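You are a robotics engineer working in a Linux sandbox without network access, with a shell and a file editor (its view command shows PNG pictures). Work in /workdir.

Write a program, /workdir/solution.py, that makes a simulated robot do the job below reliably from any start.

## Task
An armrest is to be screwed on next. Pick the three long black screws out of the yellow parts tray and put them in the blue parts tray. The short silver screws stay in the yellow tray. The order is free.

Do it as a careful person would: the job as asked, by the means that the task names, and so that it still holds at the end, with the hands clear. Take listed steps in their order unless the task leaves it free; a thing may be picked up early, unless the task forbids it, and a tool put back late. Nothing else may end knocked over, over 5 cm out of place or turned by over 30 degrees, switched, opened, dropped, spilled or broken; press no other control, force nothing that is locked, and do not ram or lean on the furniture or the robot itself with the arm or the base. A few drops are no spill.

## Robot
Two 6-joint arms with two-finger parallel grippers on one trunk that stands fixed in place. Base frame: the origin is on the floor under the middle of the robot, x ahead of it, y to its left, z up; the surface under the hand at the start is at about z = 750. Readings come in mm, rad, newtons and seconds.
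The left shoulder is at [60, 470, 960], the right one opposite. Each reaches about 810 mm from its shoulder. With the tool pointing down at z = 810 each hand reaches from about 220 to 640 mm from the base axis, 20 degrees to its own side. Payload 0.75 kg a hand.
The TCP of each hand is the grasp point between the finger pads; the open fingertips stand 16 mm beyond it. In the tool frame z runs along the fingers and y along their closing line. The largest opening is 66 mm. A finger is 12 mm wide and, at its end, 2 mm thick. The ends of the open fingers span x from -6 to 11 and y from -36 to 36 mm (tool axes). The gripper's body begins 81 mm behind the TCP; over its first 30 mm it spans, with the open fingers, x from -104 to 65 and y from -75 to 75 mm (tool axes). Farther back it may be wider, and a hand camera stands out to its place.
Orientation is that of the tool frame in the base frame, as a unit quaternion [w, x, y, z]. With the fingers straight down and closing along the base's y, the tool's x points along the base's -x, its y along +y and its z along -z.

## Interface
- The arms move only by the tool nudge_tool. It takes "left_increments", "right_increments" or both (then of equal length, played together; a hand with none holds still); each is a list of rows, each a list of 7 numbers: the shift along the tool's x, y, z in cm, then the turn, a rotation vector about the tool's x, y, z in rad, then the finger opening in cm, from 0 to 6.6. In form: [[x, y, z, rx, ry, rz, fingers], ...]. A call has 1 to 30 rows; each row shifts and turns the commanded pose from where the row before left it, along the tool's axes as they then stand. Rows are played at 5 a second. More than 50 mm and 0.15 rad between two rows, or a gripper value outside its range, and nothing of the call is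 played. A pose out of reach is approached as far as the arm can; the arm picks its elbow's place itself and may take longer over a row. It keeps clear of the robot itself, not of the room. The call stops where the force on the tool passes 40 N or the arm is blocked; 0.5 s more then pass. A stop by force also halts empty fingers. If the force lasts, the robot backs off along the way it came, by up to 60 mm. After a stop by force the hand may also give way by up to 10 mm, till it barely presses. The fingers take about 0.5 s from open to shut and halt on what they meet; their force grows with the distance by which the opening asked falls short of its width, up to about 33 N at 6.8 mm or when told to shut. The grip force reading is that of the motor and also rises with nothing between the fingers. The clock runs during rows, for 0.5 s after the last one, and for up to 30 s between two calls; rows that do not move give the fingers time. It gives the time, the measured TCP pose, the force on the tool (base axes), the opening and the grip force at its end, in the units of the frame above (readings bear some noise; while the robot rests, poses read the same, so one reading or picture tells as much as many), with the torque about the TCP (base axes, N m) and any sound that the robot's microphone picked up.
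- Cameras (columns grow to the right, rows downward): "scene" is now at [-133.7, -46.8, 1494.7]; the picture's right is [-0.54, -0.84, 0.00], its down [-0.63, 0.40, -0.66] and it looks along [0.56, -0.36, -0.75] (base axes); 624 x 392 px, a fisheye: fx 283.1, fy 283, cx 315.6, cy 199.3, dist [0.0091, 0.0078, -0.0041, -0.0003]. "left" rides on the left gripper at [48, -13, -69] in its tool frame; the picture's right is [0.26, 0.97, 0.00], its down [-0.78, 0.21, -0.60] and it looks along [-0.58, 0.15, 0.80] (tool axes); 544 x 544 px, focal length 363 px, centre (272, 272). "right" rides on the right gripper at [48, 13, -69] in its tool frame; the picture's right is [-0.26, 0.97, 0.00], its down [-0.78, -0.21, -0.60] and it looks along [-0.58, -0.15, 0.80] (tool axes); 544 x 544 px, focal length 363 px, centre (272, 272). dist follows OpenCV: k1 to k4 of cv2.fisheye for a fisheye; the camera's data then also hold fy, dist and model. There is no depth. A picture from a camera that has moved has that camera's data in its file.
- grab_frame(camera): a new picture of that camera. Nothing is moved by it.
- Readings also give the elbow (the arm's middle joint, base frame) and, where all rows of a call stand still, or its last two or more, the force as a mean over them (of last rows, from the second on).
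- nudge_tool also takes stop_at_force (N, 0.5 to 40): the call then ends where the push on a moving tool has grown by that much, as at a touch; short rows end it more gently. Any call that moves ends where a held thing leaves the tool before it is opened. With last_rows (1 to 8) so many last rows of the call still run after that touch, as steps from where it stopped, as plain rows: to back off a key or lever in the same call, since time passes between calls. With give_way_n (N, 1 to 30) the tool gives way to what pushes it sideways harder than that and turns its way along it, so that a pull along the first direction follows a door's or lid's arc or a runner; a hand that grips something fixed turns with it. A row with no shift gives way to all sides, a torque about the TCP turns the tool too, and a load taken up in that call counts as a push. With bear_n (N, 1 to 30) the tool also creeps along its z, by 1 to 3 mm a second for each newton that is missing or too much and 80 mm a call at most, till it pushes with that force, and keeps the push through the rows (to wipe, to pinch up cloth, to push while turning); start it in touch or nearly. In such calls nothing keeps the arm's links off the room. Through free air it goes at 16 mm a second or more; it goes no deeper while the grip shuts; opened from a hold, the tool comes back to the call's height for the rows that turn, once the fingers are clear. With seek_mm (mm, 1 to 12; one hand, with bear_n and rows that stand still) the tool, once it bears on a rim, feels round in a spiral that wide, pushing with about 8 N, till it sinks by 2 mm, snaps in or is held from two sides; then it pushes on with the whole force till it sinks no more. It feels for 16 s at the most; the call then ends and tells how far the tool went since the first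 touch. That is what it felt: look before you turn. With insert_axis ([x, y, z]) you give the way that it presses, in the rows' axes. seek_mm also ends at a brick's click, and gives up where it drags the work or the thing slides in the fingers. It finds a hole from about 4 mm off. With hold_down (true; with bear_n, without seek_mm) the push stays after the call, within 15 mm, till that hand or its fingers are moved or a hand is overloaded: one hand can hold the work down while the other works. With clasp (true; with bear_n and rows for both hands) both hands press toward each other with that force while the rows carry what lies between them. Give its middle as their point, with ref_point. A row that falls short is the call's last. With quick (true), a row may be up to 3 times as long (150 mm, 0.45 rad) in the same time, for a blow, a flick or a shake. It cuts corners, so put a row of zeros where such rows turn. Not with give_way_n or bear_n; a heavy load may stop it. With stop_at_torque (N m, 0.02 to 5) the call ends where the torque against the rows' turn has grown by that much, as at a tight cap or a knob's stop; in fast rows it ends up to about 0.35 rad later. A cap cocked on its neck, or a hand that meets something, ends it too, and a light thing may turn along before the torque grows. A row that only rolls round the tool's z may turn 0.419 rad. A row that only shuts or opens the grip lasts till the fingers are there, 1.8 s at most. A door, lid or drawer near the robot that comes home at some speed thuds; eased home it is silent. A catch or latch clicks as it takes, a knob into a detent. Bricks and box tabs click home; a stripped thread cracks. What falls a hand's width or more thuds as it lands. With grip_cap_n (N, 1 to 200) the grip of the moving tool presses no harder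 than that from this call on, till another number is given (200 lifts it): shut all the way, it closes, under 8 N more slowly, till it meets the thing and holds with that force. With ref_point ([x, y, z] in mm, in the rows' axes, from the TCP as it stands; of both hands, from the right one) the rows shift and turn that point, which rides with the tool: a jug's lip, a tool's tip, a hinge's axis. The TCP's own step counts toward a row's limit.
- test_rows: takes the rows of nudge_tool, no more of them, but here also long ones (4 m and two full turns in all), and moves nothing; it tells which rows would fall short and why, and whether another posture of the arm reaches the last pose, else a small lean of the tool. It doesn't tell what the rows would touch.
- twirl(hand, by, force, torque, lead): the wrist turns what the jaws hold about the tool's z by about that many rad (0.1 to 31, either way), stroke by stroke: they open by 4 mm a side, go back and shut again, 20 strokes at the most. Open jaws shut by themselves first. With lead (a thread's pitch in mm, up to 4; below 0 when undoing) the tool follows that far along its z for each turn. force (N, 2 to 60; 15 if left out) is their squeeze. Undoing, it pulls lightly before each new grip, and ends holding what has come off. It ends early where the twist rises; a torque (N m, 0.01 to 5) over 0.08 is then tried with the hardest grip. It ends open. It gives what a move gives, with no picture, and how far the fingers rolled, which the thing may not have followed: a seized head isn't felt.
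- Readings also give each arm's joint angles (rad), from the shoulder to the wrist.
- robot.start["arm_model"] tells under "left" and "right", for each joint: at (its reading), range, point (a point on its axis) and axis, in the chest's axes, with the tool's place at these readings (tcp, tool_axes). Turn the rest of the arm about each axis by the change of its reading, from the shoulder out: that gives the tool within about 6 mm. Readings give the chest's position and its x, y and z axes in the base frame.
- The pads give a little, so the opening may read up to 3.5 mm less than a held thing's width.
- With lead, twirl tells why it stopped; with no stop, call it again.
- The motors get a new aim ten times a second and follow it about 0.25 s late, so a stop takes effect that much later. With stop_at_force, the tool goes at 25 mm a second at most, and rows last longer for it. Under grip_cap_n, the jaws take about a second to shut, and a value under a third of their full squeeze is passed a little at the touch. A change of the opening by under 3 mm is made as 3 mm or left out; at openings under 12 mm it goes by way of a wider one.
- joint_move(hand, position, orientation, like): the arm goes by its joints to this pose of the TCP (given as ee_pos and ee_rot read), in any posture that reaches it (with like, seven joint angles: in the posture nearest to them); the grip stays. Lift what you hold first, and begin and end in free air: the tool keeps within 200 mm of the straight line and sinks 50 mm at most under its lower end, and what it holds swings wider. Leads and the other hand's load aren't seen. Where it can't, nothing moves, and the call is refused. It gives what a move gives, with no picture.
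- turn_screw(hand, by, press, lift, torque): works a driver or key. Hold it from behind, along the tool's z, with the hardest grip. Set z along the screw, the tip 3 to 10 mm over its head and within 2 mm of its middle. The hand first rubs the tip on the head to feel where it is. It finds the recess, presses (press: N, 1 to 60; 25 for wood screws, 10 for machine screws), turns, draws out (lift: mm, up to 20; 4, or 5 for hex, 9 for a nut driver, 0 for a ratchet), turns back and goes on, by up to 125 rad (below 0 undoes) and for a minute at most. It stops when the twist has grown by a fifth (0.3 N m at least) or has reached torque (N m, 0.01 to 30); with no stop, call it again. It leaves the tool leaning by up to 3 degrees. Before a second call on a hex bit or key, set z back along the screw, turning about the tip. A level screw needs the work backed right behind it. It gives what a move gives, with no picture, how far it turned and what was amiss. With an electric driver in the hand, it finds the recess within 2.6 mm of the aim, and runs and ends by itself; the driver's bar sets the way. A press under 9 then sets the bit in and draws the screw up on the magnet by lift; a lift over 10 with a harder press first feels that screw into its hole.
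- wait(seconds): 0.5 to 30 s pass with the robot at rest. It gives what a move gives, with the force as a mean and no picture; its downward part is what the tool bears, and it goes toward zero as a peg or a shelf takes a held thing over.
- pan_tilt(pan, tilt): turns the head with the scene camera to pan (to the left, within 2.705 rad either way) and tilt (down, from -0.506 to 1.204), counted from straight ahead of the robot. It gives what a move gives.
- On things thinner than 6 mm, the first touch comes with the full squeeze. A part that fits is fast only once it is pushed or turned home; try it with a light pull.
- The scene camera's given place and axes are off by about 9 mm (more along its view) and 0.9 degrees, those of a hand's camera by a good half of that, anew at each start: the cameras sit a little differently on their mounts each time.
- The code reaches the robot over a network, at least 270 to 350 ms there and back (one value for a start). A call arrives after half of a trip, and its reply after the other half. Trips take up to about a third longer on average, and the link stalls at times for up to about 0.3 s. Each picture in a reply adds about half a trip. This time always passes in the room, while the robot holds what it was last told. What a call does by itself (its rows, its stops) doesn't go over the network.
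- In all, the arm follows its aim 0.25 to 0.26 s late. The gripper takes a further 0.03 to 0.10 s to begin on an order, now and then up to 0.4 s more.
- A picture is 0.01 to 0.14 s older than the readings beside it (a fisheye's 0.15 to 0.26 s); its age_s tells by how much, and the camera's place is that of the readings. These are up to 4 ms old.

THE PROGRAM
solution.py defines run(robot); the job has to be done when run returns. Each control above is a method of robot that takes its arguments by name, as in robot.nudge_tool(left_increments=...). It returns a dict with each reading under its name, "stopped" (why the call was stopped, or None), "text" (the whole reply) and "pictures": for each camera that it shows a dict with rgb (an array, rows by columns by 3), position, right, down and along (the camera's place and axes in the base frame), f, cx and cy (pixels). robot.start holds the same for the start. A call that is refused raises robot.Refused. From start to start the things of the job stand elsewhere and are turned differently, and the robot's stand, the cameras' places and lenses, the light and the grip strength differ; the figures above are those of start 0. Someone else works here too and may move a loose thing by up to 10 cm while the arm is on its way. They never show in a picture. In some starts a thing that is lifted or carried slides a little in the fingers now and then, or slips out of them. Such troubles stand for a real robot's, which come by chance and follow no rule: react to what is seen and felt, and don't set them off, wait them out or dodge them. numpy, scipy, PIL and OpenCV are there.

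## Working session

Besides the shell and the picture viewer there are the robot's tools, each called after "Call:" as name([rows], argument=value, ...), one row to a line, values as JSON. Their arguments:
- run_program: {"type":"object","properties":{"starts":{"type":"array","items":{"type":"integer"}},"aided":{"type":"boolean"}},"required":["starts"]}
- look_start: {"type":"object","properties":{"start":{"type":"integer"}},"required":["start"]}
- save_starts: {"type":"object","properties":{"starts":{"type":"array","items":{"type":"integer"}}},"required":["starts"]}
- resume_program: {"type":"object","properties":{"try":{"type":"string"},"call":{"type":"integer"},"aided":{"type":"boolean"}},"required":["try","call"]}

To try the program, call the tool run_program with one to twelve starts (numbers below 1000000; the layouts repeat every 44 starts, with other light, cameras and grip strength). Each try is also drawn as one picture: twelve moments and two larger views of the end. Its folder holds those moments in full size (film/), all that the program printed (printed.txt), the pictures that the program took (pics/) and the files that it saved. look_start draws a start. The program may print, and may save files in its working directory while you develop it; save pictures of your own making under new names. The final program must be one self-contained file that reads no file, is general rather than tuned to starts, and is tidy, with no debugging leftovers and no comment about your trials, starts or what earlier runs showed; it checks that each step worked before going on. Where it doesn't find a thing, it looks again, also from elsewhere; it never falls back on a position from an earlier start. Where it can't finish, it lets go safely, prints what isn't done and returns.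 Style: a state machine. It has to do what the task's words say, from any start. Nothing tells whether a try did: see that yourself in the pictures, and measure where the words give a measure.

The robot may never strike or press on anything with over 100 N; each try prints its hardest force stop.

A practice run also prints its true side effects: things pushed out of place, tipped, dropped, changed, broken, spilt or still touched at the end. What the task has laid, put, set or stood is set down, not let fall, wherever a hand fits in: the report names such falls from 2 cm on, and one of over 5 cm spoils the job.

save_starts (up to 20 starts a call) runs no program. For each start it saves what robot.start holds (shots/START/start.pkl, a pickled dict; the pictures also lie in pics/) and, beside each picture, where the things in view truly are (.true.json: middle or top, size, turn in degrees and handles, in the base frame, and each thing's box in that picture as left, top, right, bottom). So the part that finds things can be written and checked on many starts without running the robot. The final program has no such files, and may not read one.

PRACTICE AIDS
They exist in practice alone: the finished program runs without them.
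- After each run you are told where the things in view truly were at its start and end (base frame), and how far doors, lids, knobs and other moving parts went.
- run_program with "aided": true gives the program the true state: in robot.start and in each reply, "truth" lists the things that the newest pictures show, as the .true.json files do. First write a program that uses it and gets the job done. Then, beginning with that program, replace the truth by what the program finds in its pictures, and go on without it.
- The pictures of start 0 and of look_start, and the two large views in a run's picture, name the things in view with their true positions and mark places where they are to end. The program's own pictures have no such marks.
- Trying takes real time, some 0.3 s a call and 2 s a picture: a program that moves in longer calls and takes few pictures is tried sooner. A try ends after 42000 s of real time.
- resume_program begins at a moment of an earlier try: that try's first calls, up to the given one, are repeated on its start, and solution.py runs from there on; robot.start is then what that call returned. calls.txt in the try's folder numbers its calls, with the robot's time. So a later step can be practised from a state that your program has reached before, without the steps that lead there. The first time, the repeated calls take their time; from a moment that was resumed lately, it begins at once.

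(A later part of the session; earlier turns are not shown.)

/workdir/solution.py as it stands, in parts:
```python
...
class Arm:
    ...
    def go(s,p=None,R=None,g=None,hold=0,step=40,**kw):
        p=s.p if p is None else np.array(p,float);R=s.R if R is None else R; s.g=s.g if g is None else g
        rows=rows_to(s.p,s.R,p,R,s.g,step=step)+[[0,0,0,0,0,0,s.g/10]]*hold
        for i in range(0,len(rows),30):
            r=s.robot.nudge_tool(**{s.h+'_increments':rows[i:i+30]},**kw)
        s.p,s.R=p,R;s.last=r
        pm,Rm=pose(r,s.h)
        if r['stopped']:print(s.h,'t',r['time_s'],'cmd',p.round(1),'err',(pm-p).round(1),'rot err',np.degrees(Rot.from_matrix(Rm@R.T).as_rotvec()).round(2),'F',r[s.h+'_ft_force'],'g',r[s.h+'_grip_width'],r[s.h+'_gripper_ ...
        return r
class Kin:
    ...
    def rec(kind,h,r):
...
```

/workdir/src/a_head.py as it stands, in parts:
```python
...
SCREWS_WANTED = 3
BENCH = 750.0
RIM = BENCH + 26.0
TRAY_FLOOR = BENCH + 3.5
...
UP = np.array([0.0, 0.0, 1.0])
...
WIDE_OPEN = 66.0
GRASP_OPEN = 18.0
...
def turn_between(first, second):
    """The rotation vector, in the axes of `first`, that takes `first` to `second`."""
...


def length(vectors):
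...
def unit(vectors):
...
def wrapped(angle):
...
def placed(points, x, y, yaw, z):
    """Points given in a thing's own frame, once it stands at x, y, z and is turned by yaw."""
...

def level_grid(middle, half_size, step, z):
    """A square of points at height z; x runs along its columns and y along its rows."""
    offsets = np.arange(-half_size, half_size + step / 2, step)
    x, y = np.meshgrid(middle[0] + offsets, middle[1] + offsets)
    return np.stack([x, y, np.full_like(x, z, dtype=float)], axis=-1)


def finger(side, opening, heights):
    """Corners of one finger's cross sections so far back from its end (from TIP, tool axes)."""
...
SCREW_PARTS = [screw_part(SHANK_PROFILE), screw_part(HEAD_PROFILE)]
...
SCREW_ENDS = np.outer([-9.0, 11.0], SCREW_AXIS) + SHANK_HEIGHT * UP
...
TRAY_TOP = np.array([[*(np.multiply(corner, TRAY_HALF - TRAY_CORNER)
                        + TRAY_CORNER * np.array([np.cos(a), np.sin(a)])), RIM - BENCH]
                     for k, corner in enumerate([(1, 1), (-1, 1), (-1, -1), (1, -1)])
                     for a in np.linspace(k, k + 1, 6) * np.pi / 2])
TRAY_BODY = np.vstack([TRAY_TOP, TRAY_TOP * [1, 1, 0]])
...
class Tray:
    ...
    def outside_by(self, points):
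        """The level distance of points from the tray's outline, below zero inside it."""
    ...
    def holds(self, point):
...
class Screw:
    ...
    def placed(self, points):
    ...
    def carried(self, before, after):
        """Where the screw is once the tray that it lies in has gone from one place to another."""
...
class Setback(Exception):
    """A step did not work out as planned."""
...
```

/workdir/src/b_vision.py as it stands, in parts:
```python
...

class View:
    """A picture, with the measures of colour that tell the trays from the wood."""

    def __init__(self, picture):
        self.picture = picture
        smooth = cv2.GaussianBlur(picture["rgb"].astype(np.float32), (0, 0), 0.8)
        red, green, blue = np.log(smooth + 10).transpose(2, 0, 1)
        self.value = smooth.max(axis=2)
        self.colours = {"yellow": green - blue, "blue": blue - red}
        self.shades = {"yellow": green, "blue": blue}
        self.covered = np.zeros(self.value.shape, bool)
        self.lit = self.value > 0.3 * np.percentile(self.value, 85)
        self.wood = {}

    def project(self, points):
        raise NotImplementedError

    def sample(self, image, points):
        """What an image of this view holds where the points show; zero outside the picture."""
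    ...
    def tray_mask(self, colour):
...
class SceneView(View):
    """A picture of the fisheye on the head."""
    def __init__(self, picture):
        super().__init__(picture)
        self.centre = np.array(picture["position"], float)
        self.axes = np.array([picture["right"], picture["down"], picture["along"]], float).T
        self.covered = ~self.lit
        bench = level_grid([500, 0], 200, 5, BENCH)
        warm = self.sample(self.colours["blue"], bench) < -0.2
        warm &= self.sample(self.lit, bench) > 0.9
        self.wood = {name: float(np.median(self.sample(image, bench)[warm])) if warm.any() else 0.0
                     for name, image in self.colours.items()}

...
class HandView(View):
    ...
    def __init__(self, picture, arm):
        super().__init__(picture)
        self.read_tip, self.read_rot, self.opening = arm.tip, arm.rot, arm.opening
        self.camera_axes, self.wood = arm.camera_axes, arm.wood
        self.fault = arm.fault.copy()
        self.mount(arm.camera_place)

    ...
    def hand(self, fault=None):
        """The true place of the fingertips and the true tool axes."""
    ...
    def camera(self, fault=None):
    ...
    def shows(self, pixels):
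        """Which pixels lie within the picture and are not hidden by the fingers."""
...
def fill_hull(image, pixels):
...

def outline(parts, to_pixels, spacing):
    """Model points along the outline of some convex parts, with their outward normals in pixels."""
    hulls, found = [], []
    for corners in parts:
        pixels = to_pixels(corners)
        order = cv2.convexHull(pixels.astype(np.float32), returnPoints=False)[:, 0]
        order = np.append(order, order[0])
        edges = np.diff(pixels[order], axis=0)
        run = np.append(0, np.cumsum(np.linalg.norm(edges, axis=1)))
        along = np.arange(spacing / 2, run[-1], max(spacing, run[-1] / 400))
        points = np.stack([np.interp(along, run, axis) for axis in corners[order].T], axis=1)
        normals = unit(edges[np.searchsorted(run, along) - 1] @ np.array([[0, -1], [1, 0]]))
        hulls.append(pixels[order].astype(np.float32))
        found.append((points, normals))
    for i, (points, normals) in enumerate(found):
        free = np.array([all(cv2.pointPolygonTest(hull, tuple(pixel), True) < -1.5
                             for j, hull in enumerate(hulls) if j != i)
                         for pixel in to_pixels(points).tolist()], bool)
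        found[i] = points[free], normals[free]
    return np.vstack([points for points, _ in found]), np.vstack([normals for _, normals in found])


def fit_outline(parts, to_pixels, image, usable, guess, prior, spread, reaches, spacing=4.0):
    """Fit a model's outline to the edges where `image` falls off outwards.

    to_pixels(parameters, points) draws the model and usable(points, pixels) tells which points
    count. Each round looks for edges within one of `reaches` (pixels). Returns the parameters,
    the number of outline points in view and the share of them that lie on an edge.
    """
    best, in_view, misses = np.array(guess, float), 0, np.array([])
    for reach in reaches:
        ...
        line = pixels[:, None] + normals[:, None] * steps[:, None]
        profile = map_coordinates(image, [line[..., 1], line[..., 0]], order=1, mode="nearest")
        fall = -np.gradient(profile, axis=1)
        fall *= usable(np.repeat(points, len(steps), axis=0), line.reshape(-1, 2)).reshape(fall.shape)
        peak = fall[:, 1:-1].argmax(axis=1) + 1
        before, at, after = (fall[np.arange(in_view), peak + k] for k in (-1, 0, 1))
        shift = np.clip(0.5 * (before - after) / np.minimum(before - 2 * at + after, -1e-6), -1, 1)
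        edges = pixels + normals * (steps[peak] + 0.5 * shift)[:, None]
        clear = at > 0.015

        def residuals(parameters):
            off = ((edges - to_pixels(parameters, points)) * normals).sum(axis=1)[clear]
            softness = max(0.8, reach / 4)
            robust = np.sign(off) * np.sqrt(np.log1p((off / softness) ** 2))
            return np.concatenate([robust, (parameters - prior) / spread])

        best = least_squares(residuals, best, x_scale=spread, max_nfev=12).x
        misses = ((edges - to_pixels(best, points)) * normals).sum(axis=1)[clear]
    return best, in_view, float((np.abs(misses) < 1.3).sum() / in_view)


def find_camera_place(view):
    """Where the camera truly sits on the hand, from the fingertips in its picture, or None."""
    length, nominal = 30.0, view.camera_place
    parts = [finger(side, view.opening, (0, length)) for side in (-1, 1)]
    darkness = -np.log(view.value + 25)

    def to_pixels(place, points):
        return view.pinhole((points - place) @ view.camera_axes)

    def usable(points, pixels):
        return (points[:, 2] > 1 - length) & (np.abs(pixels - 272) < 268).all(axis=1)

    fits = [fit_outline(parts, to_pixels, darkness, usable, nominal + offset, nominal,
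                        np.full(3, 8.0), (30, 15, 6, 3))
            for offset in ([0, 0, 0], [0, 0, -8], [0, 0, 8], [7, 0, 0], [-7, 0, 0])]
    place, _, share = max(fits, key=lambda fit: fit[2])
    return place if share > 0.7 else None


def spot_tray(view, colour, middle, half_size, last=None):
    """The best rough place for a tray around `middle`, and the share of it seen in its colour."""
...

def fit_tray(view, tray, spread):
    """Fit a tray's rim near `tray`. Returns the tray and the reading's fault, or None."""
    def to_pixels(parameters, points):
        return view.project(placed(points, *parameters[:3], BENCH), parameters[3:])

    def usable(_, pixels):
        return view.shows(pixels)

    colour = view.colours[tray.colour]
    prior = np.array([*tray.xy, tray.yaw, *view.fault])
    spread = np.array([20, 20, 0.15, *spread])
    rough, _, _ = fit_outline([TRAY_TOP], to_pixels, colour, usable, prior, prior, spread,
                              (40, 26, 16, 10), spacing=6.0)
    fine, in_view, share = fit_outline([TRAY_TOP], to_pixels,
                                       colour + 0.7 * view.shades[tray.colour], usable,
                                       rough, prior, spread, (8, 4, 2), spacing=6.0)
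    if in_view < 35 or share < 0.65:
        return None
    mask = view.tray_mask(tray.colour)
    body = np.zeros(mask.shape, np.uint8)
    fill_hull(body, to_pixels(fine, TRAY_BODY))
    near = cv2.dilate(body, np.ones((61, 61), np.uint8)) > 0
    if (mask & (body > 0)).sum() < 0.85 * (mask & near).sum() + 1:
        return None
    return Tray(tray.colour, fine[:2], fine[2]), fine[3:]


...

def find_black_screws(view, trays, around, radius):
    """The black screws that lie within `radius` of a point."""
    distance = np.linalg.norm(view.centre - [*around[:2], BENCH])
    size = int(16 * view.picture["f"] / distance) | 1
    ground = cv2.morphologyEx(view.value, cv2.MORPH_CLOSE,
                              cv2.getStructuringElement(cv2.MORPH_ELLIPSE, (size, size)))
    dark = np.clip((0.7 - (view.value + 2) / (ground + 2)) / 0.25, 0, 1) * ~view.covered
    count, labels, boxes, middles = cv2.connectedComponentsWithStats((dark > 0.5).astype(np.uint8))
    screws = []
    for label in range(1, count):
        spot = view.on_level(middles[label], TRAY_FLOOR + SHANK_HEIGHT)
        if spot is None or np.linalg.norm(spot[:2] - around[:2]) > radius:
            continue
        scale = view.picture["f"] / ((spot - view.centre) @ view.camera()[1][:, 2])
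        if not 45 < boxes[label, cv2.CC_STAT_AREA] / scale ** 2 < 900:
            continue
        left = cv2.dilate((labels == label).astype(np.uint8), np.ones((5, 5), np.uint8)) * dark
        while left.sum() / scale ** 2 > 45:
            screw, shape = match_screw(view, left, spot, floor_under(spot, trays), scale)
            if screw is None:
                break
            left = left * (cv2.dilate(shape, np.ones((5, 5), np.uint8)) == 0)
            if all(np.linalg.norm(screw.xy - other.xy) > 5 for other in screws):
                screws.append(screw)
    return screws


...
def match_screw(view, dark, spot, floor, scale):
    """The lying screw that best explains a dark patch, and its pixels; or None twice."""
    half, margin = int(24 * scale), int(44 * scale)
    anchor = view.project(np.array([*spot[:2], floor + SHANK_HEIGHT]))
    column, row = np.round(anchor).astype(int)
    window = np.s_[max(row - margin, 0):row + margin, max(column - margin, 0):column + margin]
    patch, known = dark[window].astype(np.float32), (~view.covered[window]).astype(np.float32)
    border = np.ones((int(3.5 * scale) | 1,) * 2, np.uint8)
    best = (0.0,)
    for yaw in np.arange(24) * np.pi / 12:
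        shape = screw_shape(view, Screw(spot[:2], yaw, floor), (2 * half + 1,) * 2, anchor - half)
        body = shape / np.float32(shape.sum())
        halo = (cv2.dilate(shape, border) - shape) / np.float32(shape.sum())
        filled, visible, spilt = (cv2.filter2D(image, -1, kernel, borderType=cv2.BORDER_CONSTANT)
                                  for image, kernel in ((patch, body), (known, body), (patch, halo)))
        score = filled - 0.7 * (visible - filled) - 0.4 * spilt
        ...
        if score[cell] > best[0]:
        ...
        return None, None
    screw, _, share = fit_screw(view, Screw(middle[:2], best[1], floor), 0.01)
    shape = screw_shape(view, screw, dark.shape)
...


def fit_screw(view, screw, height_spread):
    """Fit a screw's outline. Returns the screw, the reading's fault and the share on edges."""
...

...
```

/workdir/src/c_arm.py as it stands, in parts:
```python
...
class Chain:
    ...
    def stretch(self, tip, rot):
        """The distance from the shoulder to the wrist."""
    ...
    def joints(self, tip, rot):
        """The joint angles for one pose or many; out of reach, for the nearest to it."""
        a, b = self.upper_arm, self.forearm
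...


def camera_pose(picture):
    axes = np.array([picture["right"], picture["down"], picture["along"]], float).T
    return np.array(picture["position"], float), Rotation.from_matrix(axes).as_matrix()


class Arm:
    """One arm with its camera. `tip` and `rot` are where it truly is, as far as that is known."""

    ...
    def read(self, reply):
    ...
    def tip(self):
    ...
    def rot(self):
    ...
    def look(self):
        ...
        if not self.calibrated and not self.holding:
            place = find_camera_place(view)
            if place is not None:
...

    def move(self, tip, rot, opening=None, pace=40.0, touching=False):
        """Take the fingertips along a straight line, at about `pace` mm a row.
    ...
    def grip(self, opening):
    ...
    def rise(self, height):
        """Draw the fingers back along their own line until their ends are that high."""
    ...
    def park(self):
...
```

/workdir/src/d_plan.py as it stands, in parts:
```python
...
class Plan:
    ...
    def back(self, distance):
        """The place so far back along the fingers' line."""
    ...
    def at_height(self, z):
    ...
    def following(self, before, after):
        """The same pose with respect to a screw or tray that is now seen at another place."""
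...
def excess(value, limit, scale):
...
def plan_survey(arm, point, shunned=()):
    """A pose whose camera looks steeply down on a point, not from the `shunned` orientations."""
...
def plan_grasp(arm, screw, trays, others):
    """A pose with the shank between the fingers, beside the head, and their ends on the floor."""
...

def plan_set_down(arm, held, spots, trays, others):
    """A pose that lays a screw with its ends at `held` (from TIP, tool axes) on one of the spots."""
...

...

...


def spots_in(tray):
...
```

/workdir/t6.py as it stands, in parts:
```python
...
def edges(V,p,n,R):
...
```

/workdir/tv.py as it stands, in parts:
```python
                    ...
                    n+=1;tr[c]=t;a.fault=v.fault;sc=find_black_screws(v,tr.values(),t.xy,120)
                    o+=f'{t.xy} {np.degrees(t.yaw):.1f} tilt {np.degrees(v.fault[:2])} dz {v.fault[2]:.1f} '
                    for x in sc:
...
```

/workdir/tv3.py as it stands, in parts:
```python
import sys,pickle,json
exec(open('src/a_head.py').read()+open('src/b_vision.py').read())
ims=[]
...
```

```bash
cd /workdir && python - <<'EOF'
s=open('src/b_vision.py').read()
a=s.index("def level_grid");b=s.index("def outline")
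s=s[:a]+s[b:]
s=s.replace("self.read_tip, self.read_rot, self.opening = arm.tip, arm.rot, arm.opening","self.read_tip, self.read_rot, self.opening = arm.read_tip, arm.read_rot, arm.opening")
s=s.replace("""        self.lit = self.value > 0.3 * np.percentile(self.value, 85)
""","""        self.darkness = -self.value / np.percentile(self.value, 85)
        self.lit = self.darkness < -0.3
""")
s=s.replace("""    length, nominal = 30.0, view.camera_place
    parts = [finger(side, view.opening, (0, length)) for side in (-1, 1)]
    darkness = -np.log(view.value + 25)
""","""    span, nominal = 30.0, view.camera_place
    parts = [finger(side, view.opening, (0, span)) for side in (-1, 1)]
""").replace("(points[:, 2] > 1 - length)","(points[:, 2] > 1 - span)").replace("to_pixels, darkness, usable, nominal + offset","to_pixels, view.darkness, usable, nominal + offset")
s=s.replace("""        self.centre = np.array(picture["position"], float)
        self.axes = np.array([picture["right"], picture["down"], picture["along"]], float).T
""","""        self.centre, self.axes = camera_pose(picture)
""")
s=s.replace("screw, _, share = fit_screw(view, Screw(middle[:2], best[1], floor), 0.01)","screw, share = fit_screw(view, Screw(middle[:2], best[1], floor))")
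a=s.index("def fit_screw")
s=s[:a]+'''def fit_screw(view, screw):
    """Fit a screw's outline near `screw`. Returns it with the share of its outline on edges."""
    def to_pixels(parameters, points):
        return view.project(placed(points, *parameters, screw.floor))

    prior = np.array([*screw.xy, screw.yaw])
    fit, _, share = fit_outline(SCREW_PARTS, to_pixels, view.darkness,
                                lambda _, pixels: view.shows(pixels), prior, prior,
                                np.array([5, 5, 0.3]), (7, 4, 3), spacing=2.5, tolerance=2.0)
    return Screw(fit[:2], fit[2], screw.floor), share


'''
s=s.replace("def fit_outline(parts, to_pixels, image, usable, guess, prior, spread, reaches, spacing=4.0):","def fit_outline(parts, to_pixels, image, usable, guess, prior, spread, reaches, spacing=4.0,\n                tolerance=1.3):")
s=s.replace("(np.abs(misses) < 1.3)","(np.abs(misses) < tolerance)")
s=s.replace("clear = at > 0.015","clear = at > 0.012")
s=s.replace("class View:",'''def camera_pose(picture):
    axes = np.array([picture["right"], picture["down"], picture["along"]], float).T
    return np.array(picture["position"], float), Rotation.from_matrix(axes).as_matrix()


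class View:''',1)
s=s.replace('''    def project(self, points):
        picture = self.picture
        seen = (points - self.centre) @ self.axes''','''    def bare(self, points):
        """Which points show bare wood."""
        return np.all([np.abs(self.sample(self.colours[name], points) - self.wood[name]) < 0.15
                       for name in self.wood] + [self.sample(self.lit, points) > 0.9], axis=0)

    def project(self, points):
        picture = self.picture
        seen = (points - self.centre) @ self.axes''')
a=s.index("def fit_tray");b=s.index("def find_black_screws")
s=s[:a]+'''def fit_tray(view, tray, fault_spread):
    """Fit a tray's rim near `tray`. Returns the tray and the reading's fault, or None."""
    def to_pixels(parameters, points):
        return view.project(placed(points, *parameters[:3], BENCH), parameters[3:])

    def usable(_, pixels):
        return view.shows(pixels)

    colour = view.colours[tray.colour]
    prior = np.array([*tray.xy, tray.yaw, *view.fault])
    spread = np.array([20, 20, 0.15, *fault_spread])
    rough, _, _ = fit_outline([TRAY_TOP], to_pixels, colour, usable, prior, prior, spread,
                              (40, 26, 16, 10), spacing=6.0)
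    fine, in_view, share = fit_outline([TRAY_TOP], to_pixels,
                                       colour + 0.7 * view.shades[tray.colour], usable,
                                       rough, prior, spread, (8, 4, 2), spacing=6.0)
    if in_view < 35 or share < 0.65:
        return None
    mask = view.tray_mask(tray.colour)
    body = np.zeros(mask.shape, np.uint8)
    fill_hull(body, to_pixels(fine, TRAY_BODY))
    near = cv2.dilate(body, np.ones((61, 61), np.uint8)) > 0
    if (mask & (body > 0)).sum() < 0.85 * (mask & near).sum() + 1:
        return None
    return Tray(tray.colour, fine[:2], fine[2]), fine[3:]


def see_tray(view, tray, fault_spread, may_have_moved):
    """Find a tray where it was last, or wherever else it shows, and correct the view by it."""
    fit = fit_tray(view, tray, fault_spread)
    if fit is None and may_have_moved:
        rough, share = spot_tray(view, tray.colour, tray.xy, 210, last=tray)
        fit = fit_tray(view, rough, fault_spread) if share > 0.15 else None
    if fit is None:
        return None
    found, view.fault = fit
    return found


'''+s[b:]
open('src/b_vision.py','w').write(s)
s=open('src/c_arm.py').read()
a=s.index("def camera_pose");b=s.index("class Arm")
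open('src/c_arm.py','w').write(s[:a]+s[b:])
EOF
cat > src/e_job.py <<'EOF'
# ---------------------------------------------------------------- the job

HEAD_POSES = [(0.0, 0.95), (0.35, 0.85), (-0.35, 0.85), (0.0, 1.15), (0.0, 0.7)]
CARRY_HEIGHT = RIM + 18.0
PRESS = 5.0                 # how far under the floor the fingertips aim, so that they rest on it
RELAY_COST = 7.0            # what a detour by the bench is worth, in the planner's costs
MOST_SETBACKS = 20
TYPICAL_HOLD = np.array([[-10.0, 0.0, -3.0], [10.0, 0.0, -6.5]])


class State(Enum):
    LOCATE = auto()         # find both trays with the scene camera
    COUNT = auto()          # count the screws in the blue tray
    SEEK = auto()           # find the next screw and choose the hand for it
    SEARCH = auto()         # look over the bench for a screw that is in neither tray
    APPROACH = auto()       # steer the fingers down around the screw
    GRASP = auto()          # shut them and lift
    CARRY = auto()          # take the screw over the blue tray
    RELAY = auto()          # take it over a spot on the bench that both hands reach
    SET_DOWN = auto()       # lower it, let go and draw back
    CONFIRM = auto()        # see that the yellow tray holds no more black screws
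    FINISH = auto()


class Job:
    def __init__(self, robot):
        self.robot = robot
        self.arms = [Arm(robot, hand) for hand in ("left", "right")]
        self.arm = self.arms[0]     # the one over the bench; the other is parked
        self.scene = None
        self.trays = {}
        self.delivered = []         # the screws in the blue tray
        self.loose = []             # where screws were laid down or lost on the way
        self.screw = self.plan = self.held = None
        self.setbacks = 0
        self.done = False

    def run(self):
        state = State.LOCATE
        while state is not State.FINISH:
            try:
                state = getattr(self, state.name.lower())()
            except (Setback, self.robot.Refused) as setback:
                state = self.recover(setback)
        self.finish()

    def recover(self, setback):
        print(f"Setback: {setback}.")
        self.setbacks += 1
        if isinstance(setback, Slipped):
            self.loose.append(self.arm.tip[:2])
        if self.setbacks > MOST_SETBACKS:
            return State.FINISH
        if self.arm.holding:
            return State.CARRY
        return State.COUNT if len(self.trays) == 2 and self.setbacks % 3 else State.LOCATE

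    # ------------------------------------------------------------ looking

    def use(self, arm):
        if arm is not self.arm:
            self.arm.park()
            self.arm = arm

    def look(self, subject=None):
        """A picture of the working hand, corrected by the trays in it, and whether `subject` shows."""
        arm = self.arm
        view = arm.look()
        spread = (0.03, 0.03, 4.0) if arm.fault.any() else (0.05, 0.05, 10.0)
        for colour in [subject] if subject else self.trays:
            found = see_tray(view, self.trays[colour], spread, may_have_moved=bool(subject))
            if found:
                self.note_tray(found)
                arm.fault = view.fault
                return view, True
        return view, False

    def note_tray(self, tray):
        if tray.colour == "blue" and self.delivered:
            self.delivered = [screw.carried(self.trays["blue"], tray) for screw in self.delivered]
        self.trays[tray.colour] = tray

    def look_from_head(self):
        for pan, tilt in HEAD_POSES:
            self.robot.pan_tilt(pan=pan, tilt=tilt)
            self.scene = SceneView(self.robot.grab_frame(camera="scene")["pictures"]["scene"])
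            yield self.scene

    def surveys(self, place, subject=None):
        """Views from above of a place or a tray, each from another side, with the screws in them."""
        shunned = []
        for _ in range(3):
            place = self.trays[subject].xy if subject else place
            plans = {arm: plan_survey(arm, place, shunned) for arm in self.arms}
            costs = {arm: plan.cost + 6 * (arm is not self.arm) for arm, plan in plans.items() if plan}
            if not costs:
                return
            self.use(min(costs, key=costs.get))
            self.arm.rise(RIM + 45)
            self.arm.move(plans[self.arm].tip, plans[self.arm].rot, WIDE_OPEN)
            view, seen = self.look(subject)
            if subject and seen and length(self.trays[subject].xy - place) > 45:
                continue
            shunned.append(self.arm.rot)
            if seen or not subject:
                yield find_black_screws(view, self.trays.values(), place, 130)

    def screws_in(self, colour, expected):
        """The black screws in a tray. Where they are not as many as expected, it looks again."""
        counts = []
        for screws in self.surveys(None, colour):
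            counts.append([screw for screw in screws if self.trays[colour].holds(screw.xy)])
            if len(counts[-1]) == expected or len(counts) == 2:
                return counts[-1] if len(counts[-1]) == expected else max(counts, key=len)
        if not counts:
            self.trays.pop(colour)
            raise Setback(f"the {colour} tray is not where it was")
        return counts[0]

    def strays_near(self, place):
        """The black screws around a place that are not in the blue tray."""
        for screws in self.surveys(place):
            screws = [screw for screw in screws if not self.trays["blue"].holds(screw.xy)]
            if screws:
                return screws
        return []

    # ------------------------------------------------------------ the states

    def locate(self):
        for arm in self.arms:
            arm.park()
        self.trays, self.delivered = {}, []
        for scene in self.look_from_head():
            for colour in ("yellow", "blue"):
                tray, share = spot_tray(scene, colour, [520, 0], 420)
                if share > 0.55:
                    self.trays[colour] = tray
            if len(self.trays) == 2:
                return State.COUNT
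        raise Setback("the scene camera does not show both trays")

    def count(self):
        self.delivered = self.screws_in("blue", len(self.delivered))
        return State.CONFIRM if len(self.delivered) >= SCREWS_WANTED else State.SEEK

    def confirm(self):
        if self.screws_in("yellow", 0):
            self.delivered = self.delivered[:SCREWS_WANTED - 1]
            return State.SEEK
        self.done = True
        return State.FINISH

    def seek(self):
        while self.loose:
            place = self.loose[-1]
            screws = self.strays_near(place)
            if any(length(screw.xy - place) < 130 for screw in screws):
                state = self.choose(screws, lambda: self.strays_near(place))
                self.loose.pop()
                return state
            self.loose.pop()
        expected = SCREWS_WANTED - len(self.delivered)
        screws = self.screws_in("yellow", expected)
        if screws:
            return self.choose(screws, lambda: self.screws_in("yellow", expected))
        return State.SEARCH

    def search(self):
        yellow, blue = self.trays["yellow"].xy, self.trays["blue"].xy
        across = 90 * unit(blue - yellow)[::-1] * [1, -1]
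        for side in (0, 1, -1):
            for part in (0.5, 0.0, 1.0):
                place = yellow + part * (blue - yellow) + side * across
                if self.strays_near(place):
                    self.loose.append(place)
                    return State.SEEK
        self.setbacks += MOST_SETBACKS // 3
        raise Setback("a black screw is nowhere to be seen")

    def choose(self, screws, look_again):
        """Settle on a screw and a hand. A hand works only from what its own camera has seen."""
        arm, self.screw, self.plan = self.best_grasp(self.arms, screws)
        if arm is not self.arm or not arm.calibrated:
            self.use(arm)
            arm, self.screw, self.plan = self.best_grasp([arm], look_again())
            self.use(arm)
        return State.APPROACH

    def best_grasp(self, arms, screws):
        trays, options = list(self.trays.values()), []
        for arm in arms:
            onward = plan_set_down(arm, TYPICAL_HOLD, spots_in(self.trays["blue"]), trays, [])
            onward = min(onward.cost, RELAY_COST) if onward else RELAY_COST
            for screw in screws:
                plan = plan_grasp(arm, screw, trays, [other for other in screws if other is not screw])
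                if plan:
                    options.append((plan.cost + onward + 1.5 * (arm is not self.arm), arm, screw, plan))
        if not options:
            raise Setback("no screw is within reach")
        return min(options, key=lambda option: option[0])[1:]

    def follow_screw(self):
        """Look at the chosen screw and keep the plan on it. Returns how far the plan has shifted."""
        home = next((tray for tray in self.trays.values() if tray.holds(self.screw.xy)), None)
        view, _ = self.look(home.colour if home else None)
        expected = self.screw.carried(home, self.trays[home.colour]) if home else self.screw
        screws = find_black_screws(view, self.trays.values(), expected.xy, 30)
        misfits = [length(s.xy - expected.xy) + 12 * abs(wrapped(s.yaw - expected.yaw)) for s in screws]
        if not screws or min(misfits) > 22:
            raise Setback("the screw is not where it was")
        screw = screws[int(np.argmin(misfits))]
        plan = self.plan.following(self.screw, screw)
        shift = length(plan.tip - self.plan.tip)
        self.screw, self.plan = screw, plan
        return shift

    def approach(self):
        arm = self.arm
        arm.move(self.plan.at_height(RIM + 45), self.plan.rot, GRASP_OPEN)
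        for height in (RIM + 20, self.screw.floor + 17):
            arm.move(self.plan.at_height(height), self.plan.rot, pace=20.0)
            if self.follow_screw() > 25:
                raise Setback("the screw has been moved")
        arm.move(self.plan.tip - PRESS * UP, self.plan.rot, pace=8.0, touching=True)
        return State.GRASP

    def grasp(self):
        arm = self.arm
        self.look()
        arm.grip(0.0)
        if not 1.0 < arm.opening < 15.0:
            arm.grip(GRASP_OPEN)
            raise Setback("the fingers shut on no screw")
        arm.holding = True
        self.held = (self.screw.placed(SCREW_ENDS) - self.plan.tip) @ self.plan.rot * [1, 0, 1]
        arm.rise(CARRY_HEIGHT)
        return State.CARRY

    def plan_delivery(self):
        return plan_set_down(self.arm, self.held, spots_in(self.trays["blue"]),
                             list(self.trays.values()), self.delivered)

    def carry(self):
        arm = self.arm
        arm.rise(CARRY_HEIGHT)
        for _ in range(4):
            before, self.plan = self.trays["blue"], self.plan_delivery()
            if self.plan is None or self.plan.cost > RELAY_COST + 3:
                return State.RELAY
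            arm.move(self.plan.at_height(CARRY_HEIGHT), self.plan.rot, pace=25.0)
            if not self.look("blue")[1]:
                self.find_blue_again()
            elif length(self.trays["blue"].xy - before.xy) < 15:
                self.plan = self.plan.following(before, self.trays["blue"])
                return State.SET_DOWN
        raise Setback("the blue tray does not show under the hand")

    def find_blue_again(self):
        for scene in self.look_from_head():
            tray, share = spot_tray(scene, "blue", self.trays["blue"].xy, 240, last=self.trays["blue"])
            if share > 0.4:
                self.note_tray(tray)
                return

    def relay(self):
        trays = list(self.trays.values())
        spots = level_grid((trays[0].xy + trays[1].xy) / 2, 150, 10, BENCH).reshape(-1, 3)
        around = level_grid([0, 0], 45, 9, 0).reshape(-1, 3)
        free = self.scene.bare(spots[:, None] + around[length(around) <= 45]).mean(axis=1) > 0.93
        room = np.minimum(*(tray.outside_by(spots) for tray in trays))
        reach = np.maximum(*(length(spots[:, :2] - arm.chain.shoulder[:2]) for arm in self.arms))
        cost = np.where(free & (room > 25), excess(reach, 570, 50) + excess(-room, -65, 15), np.inf)
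        self.plan = plan_set_down(self.arm, self.held, spots[[cost.argmin()]], trays, [])
        if self.plan is None or np.isinf(cost.min()):
            raise Setback("there is no place to lay the screw for the other hand")
        self.arm.move(self.plan.at_height(CARRY_HEIGHT), self.plan.rot, pace=25.0)
        self.look()
        return State.SET_DOWN

    def set_down(self):
        arm, plan = self.arm, self.plan
        arm.move(plan.back(16), plan.rot, pace=15.0)
        arm.move(plan.tip - UP, plan.rot, pace=8.0, touching=True)
        arm.holding = False
        arm.grip(GRASP_OPEN)
        arm.rise(RIM + 45)
        if not self.trays["blue"].holds(plan.tip):
            self.loose.append(plan.tip[:2])
            return State.SEEK
        self.delivered.append(Screw(plan.tip[:2], 0.0, TRAY_FLOOR))
        return State.COUNT

    def finish(self):
        for arm in self.arms:
            arm.park()
        if not self.done:
            print(f"Not done: {len(self.delivered)} of {SCREWS_WANTED} black screws are in the blue tray.")


def run(robot):
    Job(robot).run()
EOF
cat > src/z_dev.py <<'EOF'


# ================================================================ DEV ONLY
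import pickle as _pk, time as _tm, traceback as _tb
np.set_printoptions(linewidth=200, suppress=True, precision=1)
_L = {"views": [], "moves": [], "ims": [], "state": ""}
def _wrap(owner, name, after):
    old = getattr(owner, name) if not isinstance(owner, dict) else owner[name]
    def new(*a, **k):
        r = old(*a, **k); after(r, *a, **k); return r
    if isinstance(owner, dict): owner[name] = new
    else: setattr(owner, name, new)
def _desc(arm, p):
    return (f"cost {p.cost:.1f} tip {p.tip} lean {np.degrees(np.arccos(min(1,-p.rot[2,2]))):.0f} side {np.degrees(np.arcsin(p.rot[2,1])):.0f} "
            f"D {arm.chain.stretch(p.tip,p.rot):.0f} roll {arm.chain.joints(p.tip,p.rot)[5]:.1f}")
def _st(name):
    old = getattr(Job, name)
    def new(self):
        _L["state"] = name
        print(f"== {name} {self.arm.hand} t={_L.get('t',0):.0f}", _desc(self.arm, self.plan) if name in ("approach", "set_down") else "")
        return old(self)
    setattr(Job, name, new)
for _s in State: _st(_s.name.lower())
def _moved(r, self, tip, rot, opening=None, pace=40, touching=False):
    e = self.tip - tip; u = unit((tip - self.chain.shoulder) * [1, 1, 0])
    _L["moves"].append((self.hand, tip, rot, self.tip, self.rot, self.lag, touching))
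    print(f"   mv z{tip[2]:.0f} D{self.chain.stretch(tip,rot):.0f} err(r,t,z) {np.array([e@u, np.cross(u,e)[2], e[2]])} rot {np.degrees(length(turn_between(rot,self.rot))):.1f} lag{self.lag[1]*1000:.0f} F{_L.get('F')}" + (" TOUCH" if touching else ""))
_wrap(Arm, "move", _moved)
_wrap(Arm, "grip", lambda r, self, o: print(f"   grip {o} -> {self.opening} z {self.tip[2]:.1f} F{_L.get('F')}"))
def _read(r, self, reply):
    _L["t"] = reply.get("time_s", 0); _L["F"] = np.round(reply[self.hand + "_ft_force"]).astype(int)
    if reply.get("stopped") or "out of reach" in reply.get("text", ""): print("   STOP", reply.get("stopped") or reply["text"][:300])
_wrap(Arm, "read", _read)
def _looked(r, self, subject=None):
    v, ok = r; a = self.arm
    _L["views"].append(dict(picture=v.picture, read_tip=v.read_tip, read_rot=v.read_rot, opening=v.opening, camera_axes=v.camera_axes, camera_place=v.camera_place,
                            wood=v.wood, fault=v.fault, before=_L.get("before"), trays=dict(self.trays), state=_L["state"], subject=subject, ok=ok, screws=[], hand=a.hand,
                            screw=self.screw, holding=a.holding))
    _L["ims"].append((v, dict(self.trays), _L["views"][-1]))
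    t = self.trays.get(subject)
    print(f"   look#{len(_L['views'])-1} {subject} {ok}", f"{t.xy} {np.degrees(t.yaw):.1f}" if t else "", f"tilt {np.degrees(a.fault[:2])} dz {a.fault[2]:.1f}")
_wrap(Job, "look", _looked)
_oldlook = Job.look
def _look(self, subject=None):
    _L["before"] = (dict(self.trays), self.arm.fault.copy()); return _oldlook(self, subject)
Job.look = _look
def _found(r, view, *a):
    _L["views"][-1]["screws"] = r
    print("      screws", *(f"{s.xy} {np.degrees(wrapped(s.yaw)):.0f}" for s in r))
_wrap(globals(), "find_black_screws", _found)
_wrap(globals(), "find_camera_place", lambda r, v: print("   camera", None if r is None else r - v.camera_place))
def _draw(v, trays, rec, i):
    im = v.picture["rgb"][..., ::-1].copy()
    cv2.drawContours(im, cv2.findContours(v.covered.astype(np.uint8), cv2.RETR_LIST, cv2.CHAIN_APPROX_NONE)[0], -1, (255, 255, 0))
    for t in trays.values():
        P = placed(TRAY_TOP, *t.xy, t.yaw, BENCH)
        if ((P - v.centre) @ v.camera()[1][:, 2]).min() > 10:
            cv2.polylines(im, [np.clip(v.project(P) * 8, -1e5, 1e5).astype(np.int32)], True, (0, 0, 255) if rec["ok"] else (255, 0, 255), 1, cv2.LINE_AA, 3)
    for s in rec["screws"]:
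        for p in SCREW_PARTS: cv2.polylines(im, [cv2.convexHull((v.project(s.placed(p)) * 8).astype(np.int32))], True, (0, 255, 0), 1, cv2.LINE_AA, 3)
    im = im[:360]; cv2.putText(im, f"{i} {rec['hand'][0]} {rec['state']}", (5, 350), 0, 1.0, (255, 255, 255), 2)
    return im
def run(robot):
    job = Job(robot)
    try: job.run()
    except Exception: print(_tb.format_exc())
    print("RESULT done", job.done, "setbacks", job.setbacks, "t", _L.get("t"))
    ims = [_draw(*x, i) for i, x in enumerate(_L["ims"])]
    for k in range(0, len(ims), 30):
        part = ims[k:k + 30]
        while len(part) % 6: part.append(part[0] * 0)
        cv2.imwrite(f"ov{k//30}.jpg", cv2.resize(np.vstack([np.hstack(part[i:i + 6]) for i in range(0, len(part), 6)]), None, fx=.5, fy=.5, interpolation=cv2.INTER_AREA))
    def plain(x):
        if isinstance(x, (Tray, Screw)): return (type(x).__name__, vars(x))
        if isinstance(x, dict): return {k: plain(v) for k, v in x.items()}
        if isinstance(x, (list, tuple)): return [plain(v) for v in x]
        return x
    _pk.dump(plain({"views": _L["views"], "moves": _L["moves"], "scene": job.scene.picture if job.scene else None}), open("log.pkl", "wb"))
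    for k in ("views", "moves", "ims"): _L[k].clear()
EOF
cat > mk.sh <<'EOF'
#!/bin/sh
cd /workdir
cat src/a_head.py src/b_vision.py src/c_arm.py src/d_plan.py src/e_job.py > solution.py
[ "$1" = final ] || cat src/z_dev.py >> solution.py
python -c "import ast;ast.parse(open('solution.py').read())" && wc -l solution.py
EOF
chmod +x mk.sh && ./mk.sh && python -c "import solution"
```

```text
1230 solution.py
```

Call:
run_program(starts=[7])

```text
start 7: the program ran to its end; ended at 157 s after 72 calls; force stops 0; side effects: none; picture: runs/007_start7/film.png
truly, at the start (base frame, mm): long screw middle [456.0, -7.0, 759.0], turned -108.0 degrees; parts tray middle [298.0, -87.0, 763.0], turned 116.0 degrees; long screw middle [426.0, -38.0, 759.0], turned -61.0 degrees; long screw middle [478.0, -43.0, 759.0], turned -14.0 degrees; short screw middle [488.0, -89.0, 759.0], turned -138.0 degrees; parts tray middle [471.0, -52.0, 763.0], turned -45.0 degrees; short screw middle [513.0, -66.0, 759.0], turned 175.0 degrees
truly, at the end (base frame, mm): long screw middle [291.0, -69.0, 759.0], turned -98.0 degrees; parts tray middle [299.0, -84.0, 763.0], turned 116.0 degrees; long screw middle [299.0, -40.0, 759.0], turned -133.0 degrees; long screw middle [309.0, -102.0, 759.0], turned 104.0 degrees
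truly, parts that move: spares drawer slides from 0 (shut) to 360 (open) mm: 0 at the start, 0 to 0 on the way, 0 at the end
.1 tip [290.3 -71.6 755.8] lean 4 side 4 D 445 roll 1.7
   mv z772 D445 err(r,t,z) [ 0.1 -1.1  1.4] rot 0.2 lag-2 F[2 3 6]
   mv z755 D445 err(r,t,z) [ 1.1 -0.5  3.3] rot 0.4 lag-2 F[ -6 -10   7] TOUCH
   grip 18.0 -> 18.4 z 758.1 F[-4 -7  0]
   mv z821 D447 err(r,t,z) [ 0.5 -1.1  0.7] rot 0.4 lag38 F[ -1   0 -10]
== count right t=107 
   mv z875 D462 err(r,t,z) [ 1. -1.  1.] rot 0.6 lag38 F[ 0  0 -9]
   look#13 blue True [300.2 -88.8] -66.2 tilt [ 0.1 -0.7] dz -0.1
      screws [291.8 -72.4] -44 [ 308.5 -108.8] 45
== seek right t=109 
   mv z876 D552 err(r,t,z) [-0.  -1.1 -1.6] rot 0.4 lag-2 F[-19 -20  -3]
   look#14 yellow True [473.6 -44.1] -48.3 tilt [-0.3 -0.8] dz 0.1
      screws [429.1 -19.3] 6
== approach right t=113 cost 5.2 tip [426.6 -18.7 755.9] lean 24 side 23 D 545 roll 0.4
   mv z821 D538 err(r,t,z) [1.5 1.2 1.3] rot 0.4 lag-2 F[4 4 5]
   mv z796 D540 err(r,t,z) [-0.2  3.  -0.8] rot 0.4 lag-2 F[-14 -12   3]
   look#15 yellow True [472.9 -43.9] -48.5 tilt [-0.8 -0.2] dz 1.1
      screws [428.9 -18.9] 6
   mv z770 D543 err(r,t,z) [-0.9 -1.5  0.2] rot 0.3 lag-2 F[-16 -16   5]
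   look#16 yellow True [473.1 -42.9] -48.8 tilt [-1.1  0.3] dz 2.2
      screws [429.9 -17.5] 5
   mv z751 D546 err(r,t,z) [ 5.6 -2.6 10.4] rot 1.4 lag-2 F[ -9 -10  11] TOUCH
== grasp right t=127 
   look#17 None True  tilt [-1.7  2.1] dz 4.3
   grip 0.0 -> 4.1 z 761.9 F[ 1 -2  9]
   mv z794 D549 err(r,t,z) [-0.3 -0.9 -2.3] rot 0.3 lag38 F[18 18 -8]
== carry right t=131 
   mv z794 D474 err(r,t,z) [ 1.5 -1.   0.4] rot 0.4 lag38 F[10 16 -6]
   look#18 blue True [298.2 -88. ] -66.3 tilt [-0.5  0.3] dz -0.1
== set_down right t=135 cost 0.3 tip [298.9 -42.9 755.9] lean 4 side 4 D 474 roll 1.7
   mv z772 D474 err(r,t,z) [ 1.3 -1.  -0.3] rot 0.6 lag-2 F[ -9 -16   2]
   mv z755 D474 err(r,t,z) [ 1.9 -0.2  2.6] rot 0.2 lag-2 F[ -7 -13   7] TOUCH
   grip 18.0 -> 18.0 z 757.3 F[ -6 -10  -1]
   mv z821 D477 err(r,t,z) [ 0.1 -1.   0.5] rot 0.3 lag38 F[-1 -2 -9]
== count right t=145 
   mv z875 D452 err(r,t,z) [ 1.  -0.8  2.6] rot 0.4 lag38 F[ 9 16 -5]
   look#19 blue True [299.7 -88.3] -66.4 tilt [ 0.3 -0.6] dz 0.2
      screws [300.6 -43.1] -42 [291.3 -71.9] -44 [ 307.9 -108.2] 46
== confirm right t=147 
   mv z876 D544 err(r,t,z) [-0.6 -1.6 -0.7] rot 0.4 lag-2 F[-17 -18  -3]
   look#20 yellow True [478.1 -40.9] -48.3 tilt [-0.3 -0.9] dz -0.1
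      screws
== finish right t=151 
   mv z1005 D384 err(r,t,z) [-1.6  1.   1.9] rot 1.4 lag38 F[10  3  2]
RESULT done True setbacks 0 t 156.5
```

View /workdir/runs/007_start7/ov0.jpg

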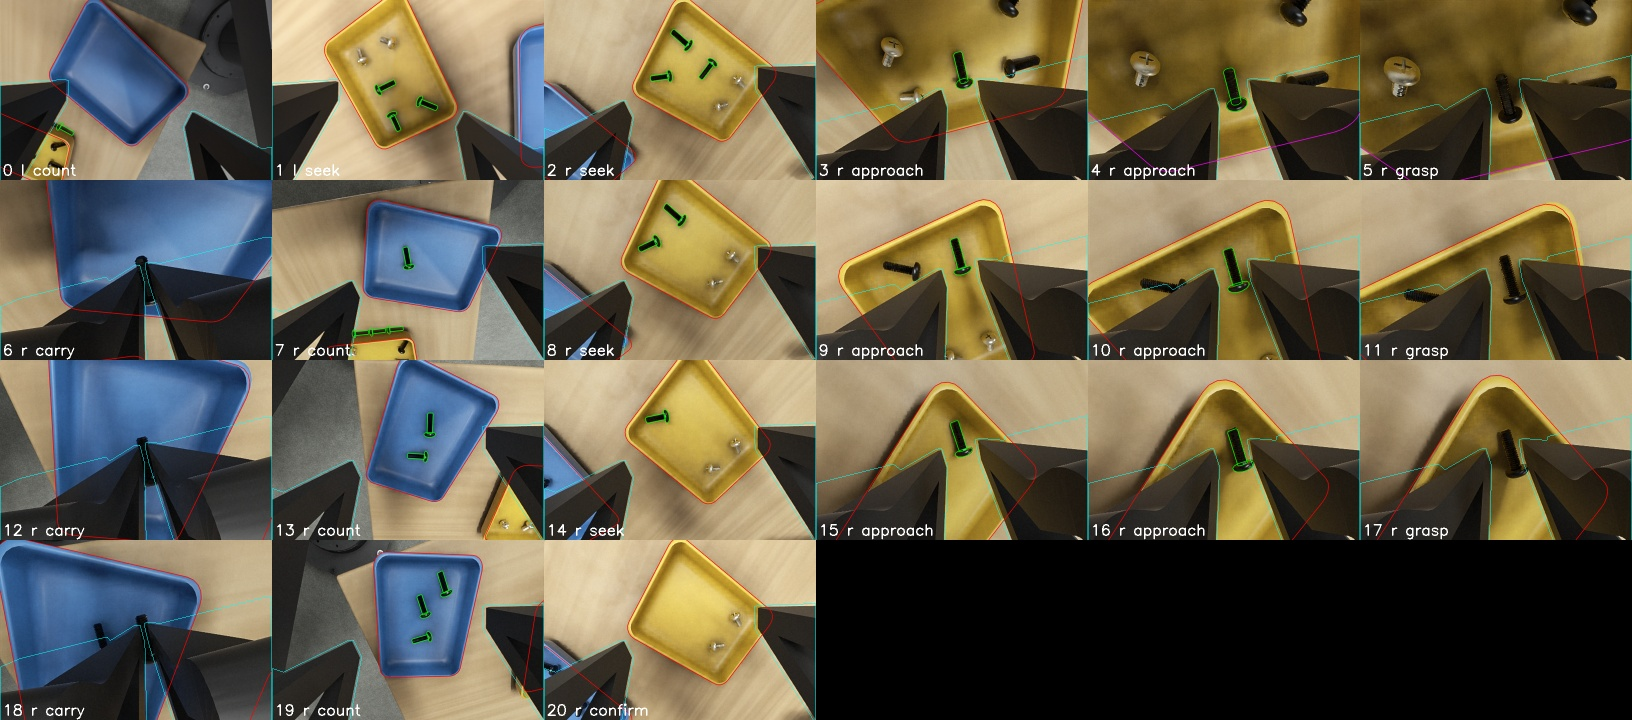

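```bash
cd /workdir && head -62 runs/007_start7/printed.txt | cut -c1-140; ls runs/007_start7; du -sh runs/007_start7; df -h . | tail -1
```

```text
== locate left t=0 
   mv z1005 D384 err(r,t,z) [-2.1  1.3  6. ] rot 1.5 lag38 F[12 -4  5]
   mv z1005 D384 err(r,t,z) [-1.9  1.1  5.6] rot 1.5 lag38 F[13  4  6]
== count left t=7 
   mv z872 D551 err(r,t,z) [-0.5  0.1  5.2] rot 0.3 lag-2 F[-7 22 -2]
   camera [0.2 3.5 0.6]
   look#0 blue True [300.5 -84. ] -64.2 tilt [-1.8 -0.6] dz 0.7
      screws [404.9 -51.7] -60
== seek left t=15 
   mv z872 D553 err(r,t,z) [ 1.4  0.6 -0.3] rot 0.1 lag-2 F[-14  18   0]
   look#1 yellow True [474.7 -48.1] -44.9 tilt [-1.  -1.6] dz 1.2
      screws [480.4 -39.9] 42 [428.1 -33.5] -5 [459.   -1.1] -52
   mv z1005 D384 err(r,t,z) [-2.4 -0.1  3.1] rot 1.5 lag38 F[12 -4  3]
   mv z876 D544 err(r,t,z) [0.3 2.3 3.7] rot 0.4 lag-2 F[-16 -19  -3]
   camera [-8.6 -9.5 -1.8]
   look#2 yellow True [471.8 -56.7] -47.0 tilt [-0.3 -0.8] dz -0.2
      screws [457.5  -9.6] -53 [477.5 -49. ] 40 [425.4 -40.8] -7
== approach right t=30 cost 0.2 tip [478.  -48.4 754.6] lean 12 side 1 D 552 roll 0.1
   mv z821 D543 err(r,t,z) [-0.2 -1.1 -2.5] rot 0.3 lag-2 F[-12 -11   2]
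   mv z796 D545 err(r,t,z) [0.8 0.1 2.5] rot 0.6 lag-2 F[-16 -17   3]
   look#3 yellow True [472.3 -54.3] -46.7 tilt [ 0.1 -1.7] dz 0.5
      screws [478.1 -46.1] 40
   mv z770 D552 err(r,t,z) [-1.4  0.2  0.1] rot 0.1 lag-2 F[-19 -18   3]
   look#4 yellow False [472.3 -54.3] -46.7 tilt [ 0.1 -1.7] dz 0.5
      screws [478.1 -45.8] 40
   mv z750 D555 err(r,t,z) [ 3.  -0.3  6. ] rot 0.5 lag-2 F[-16 -18   8] TOUCH
== grasp right t=47 
   look#5 None False  tilt [ 0.1 -1.7] dz 0.5
   grip 0.0 -> 4.1 z 755.5 F[-14 -14   8]
   mv z794 D550 err(r,t,z) [ 0.8  0.5 -3.2] rot 0.3 lag38 F[17 17 -7]
== carry right t=51 
   mv z794 D551 err(r,t,z) [-1.3 -0.2 -3.1] rot 0.6 lag38 F[12 12 -8]
   mv z794 D415 err(r,t,z) [ 1.5 -0.5  3.8] rot 0.9 lag38 F[11 14 -6]
   look#6 blue True [299.7 -90.1] -65.8 tilt [ 0.2 -1.5] dz 0.6
== set_down right t=57 cost 0.1 tip [ 307.2 -107.7  755.2] lean 8 side 1 D 412 roll 0.1
   mv z771 D410 err(r,t,z) [ 1.2 -2.1  1.3] rot 0.3 lag-2 F[-1  0  6]
   mv z754 D412 err(r,t,z) [ 1.9 -0.4  3.7] rot 0.4 lag-2 F[ -7 -12   9] TOUCH
   grip 18.0 -> 18.0 z 757.9 F[-2 -3 -1]
   mv z821 D410 err(r,t,z) [ 1.3 -1.5  1.8] rot 0.4 lag38 F[  0   1 -10]
== count right t=66 
   mv z875 D434 err(r,t,z) [ 0.4 -1.2  3. ] rot 0.4 lag38 F[ 0 -4 -9]
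   look#7 blue True [300.  -89.8] -66.0 tilt [ 0.3 -0.8] dz 0.2
      screws [ 308.5 -109. ] 46 [407.7 -59.3] -57 [426.  -78.7] -54 [444.2 -98.3] -56
== seek right t=68 
   mv z877 D551 err(r,t,z) [-0.2  0.1 -0.7] rot 0.4 lag-2 F[-18 -20  -3]
   look#8 yellow True [470.3 -48.3] -46.9 tilt [-0.1 -0.9] dz 0.1
      screws [458.   -3.8] -53 [423.6 -25.7] 8
== approach right t=78 cost 1.2 tip [457.   -1.4 755.3] lean 16 side 13 D 558 roll 1.7
   mv z821 D545 err(r,t,z) [ 1.3  0.6 -1.2] rot 0.3 lag-2 F[-1  0  5]
   mv z796 D549 err(r,t,z) [0.1 1.1 1. ] rot 0.3 lag-2 F[-13 -13   3]
   look#9 yellow True [469.2 -47.9] -46.8 tilt [-0.1 -0.9] dz 0.5
      screws [457.1  -3.4] -54
   mv z770 D553 err(r,t,z) [-0.5 -0.7 -0.1] rot 0.1 lag-2 F[-17 -19   3]
   look#10 yellow True [469.1 -48. ] -46.8 tilt [-0.3 -0.5] dz 0.1
      screws [457.   -3.6] -54
   mv z750 D557 err(r,t,z) [ 2.5 -0.3  6.8] rot 0.4 lag-2 F[-16 -18   9] TOUCH
== grasp right t=89 
   look#11 None True  tilt [0.4 0.2] dz 2.1
   grip 0.0 -> 3.7 z 758.6 F[-16 -17   7]
   mv z794 D550 err(r,t,z) [-0.2 -0.7 -2.4] rot 0.6 lag38 F[15 16 -7]
== carry right t=94 
   mv z794 D446 err(r,t,z) [ 0.9 -1.6  2.9] rot 0.7 lag38 F[11 15 -5]
calls.txt
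film
film.png
log.pkl
ov0.jpg
pics
printed.txt
solution.py
33M	runs/007_start7
/dev/vda        252G  1.8G   80G   3% /
```

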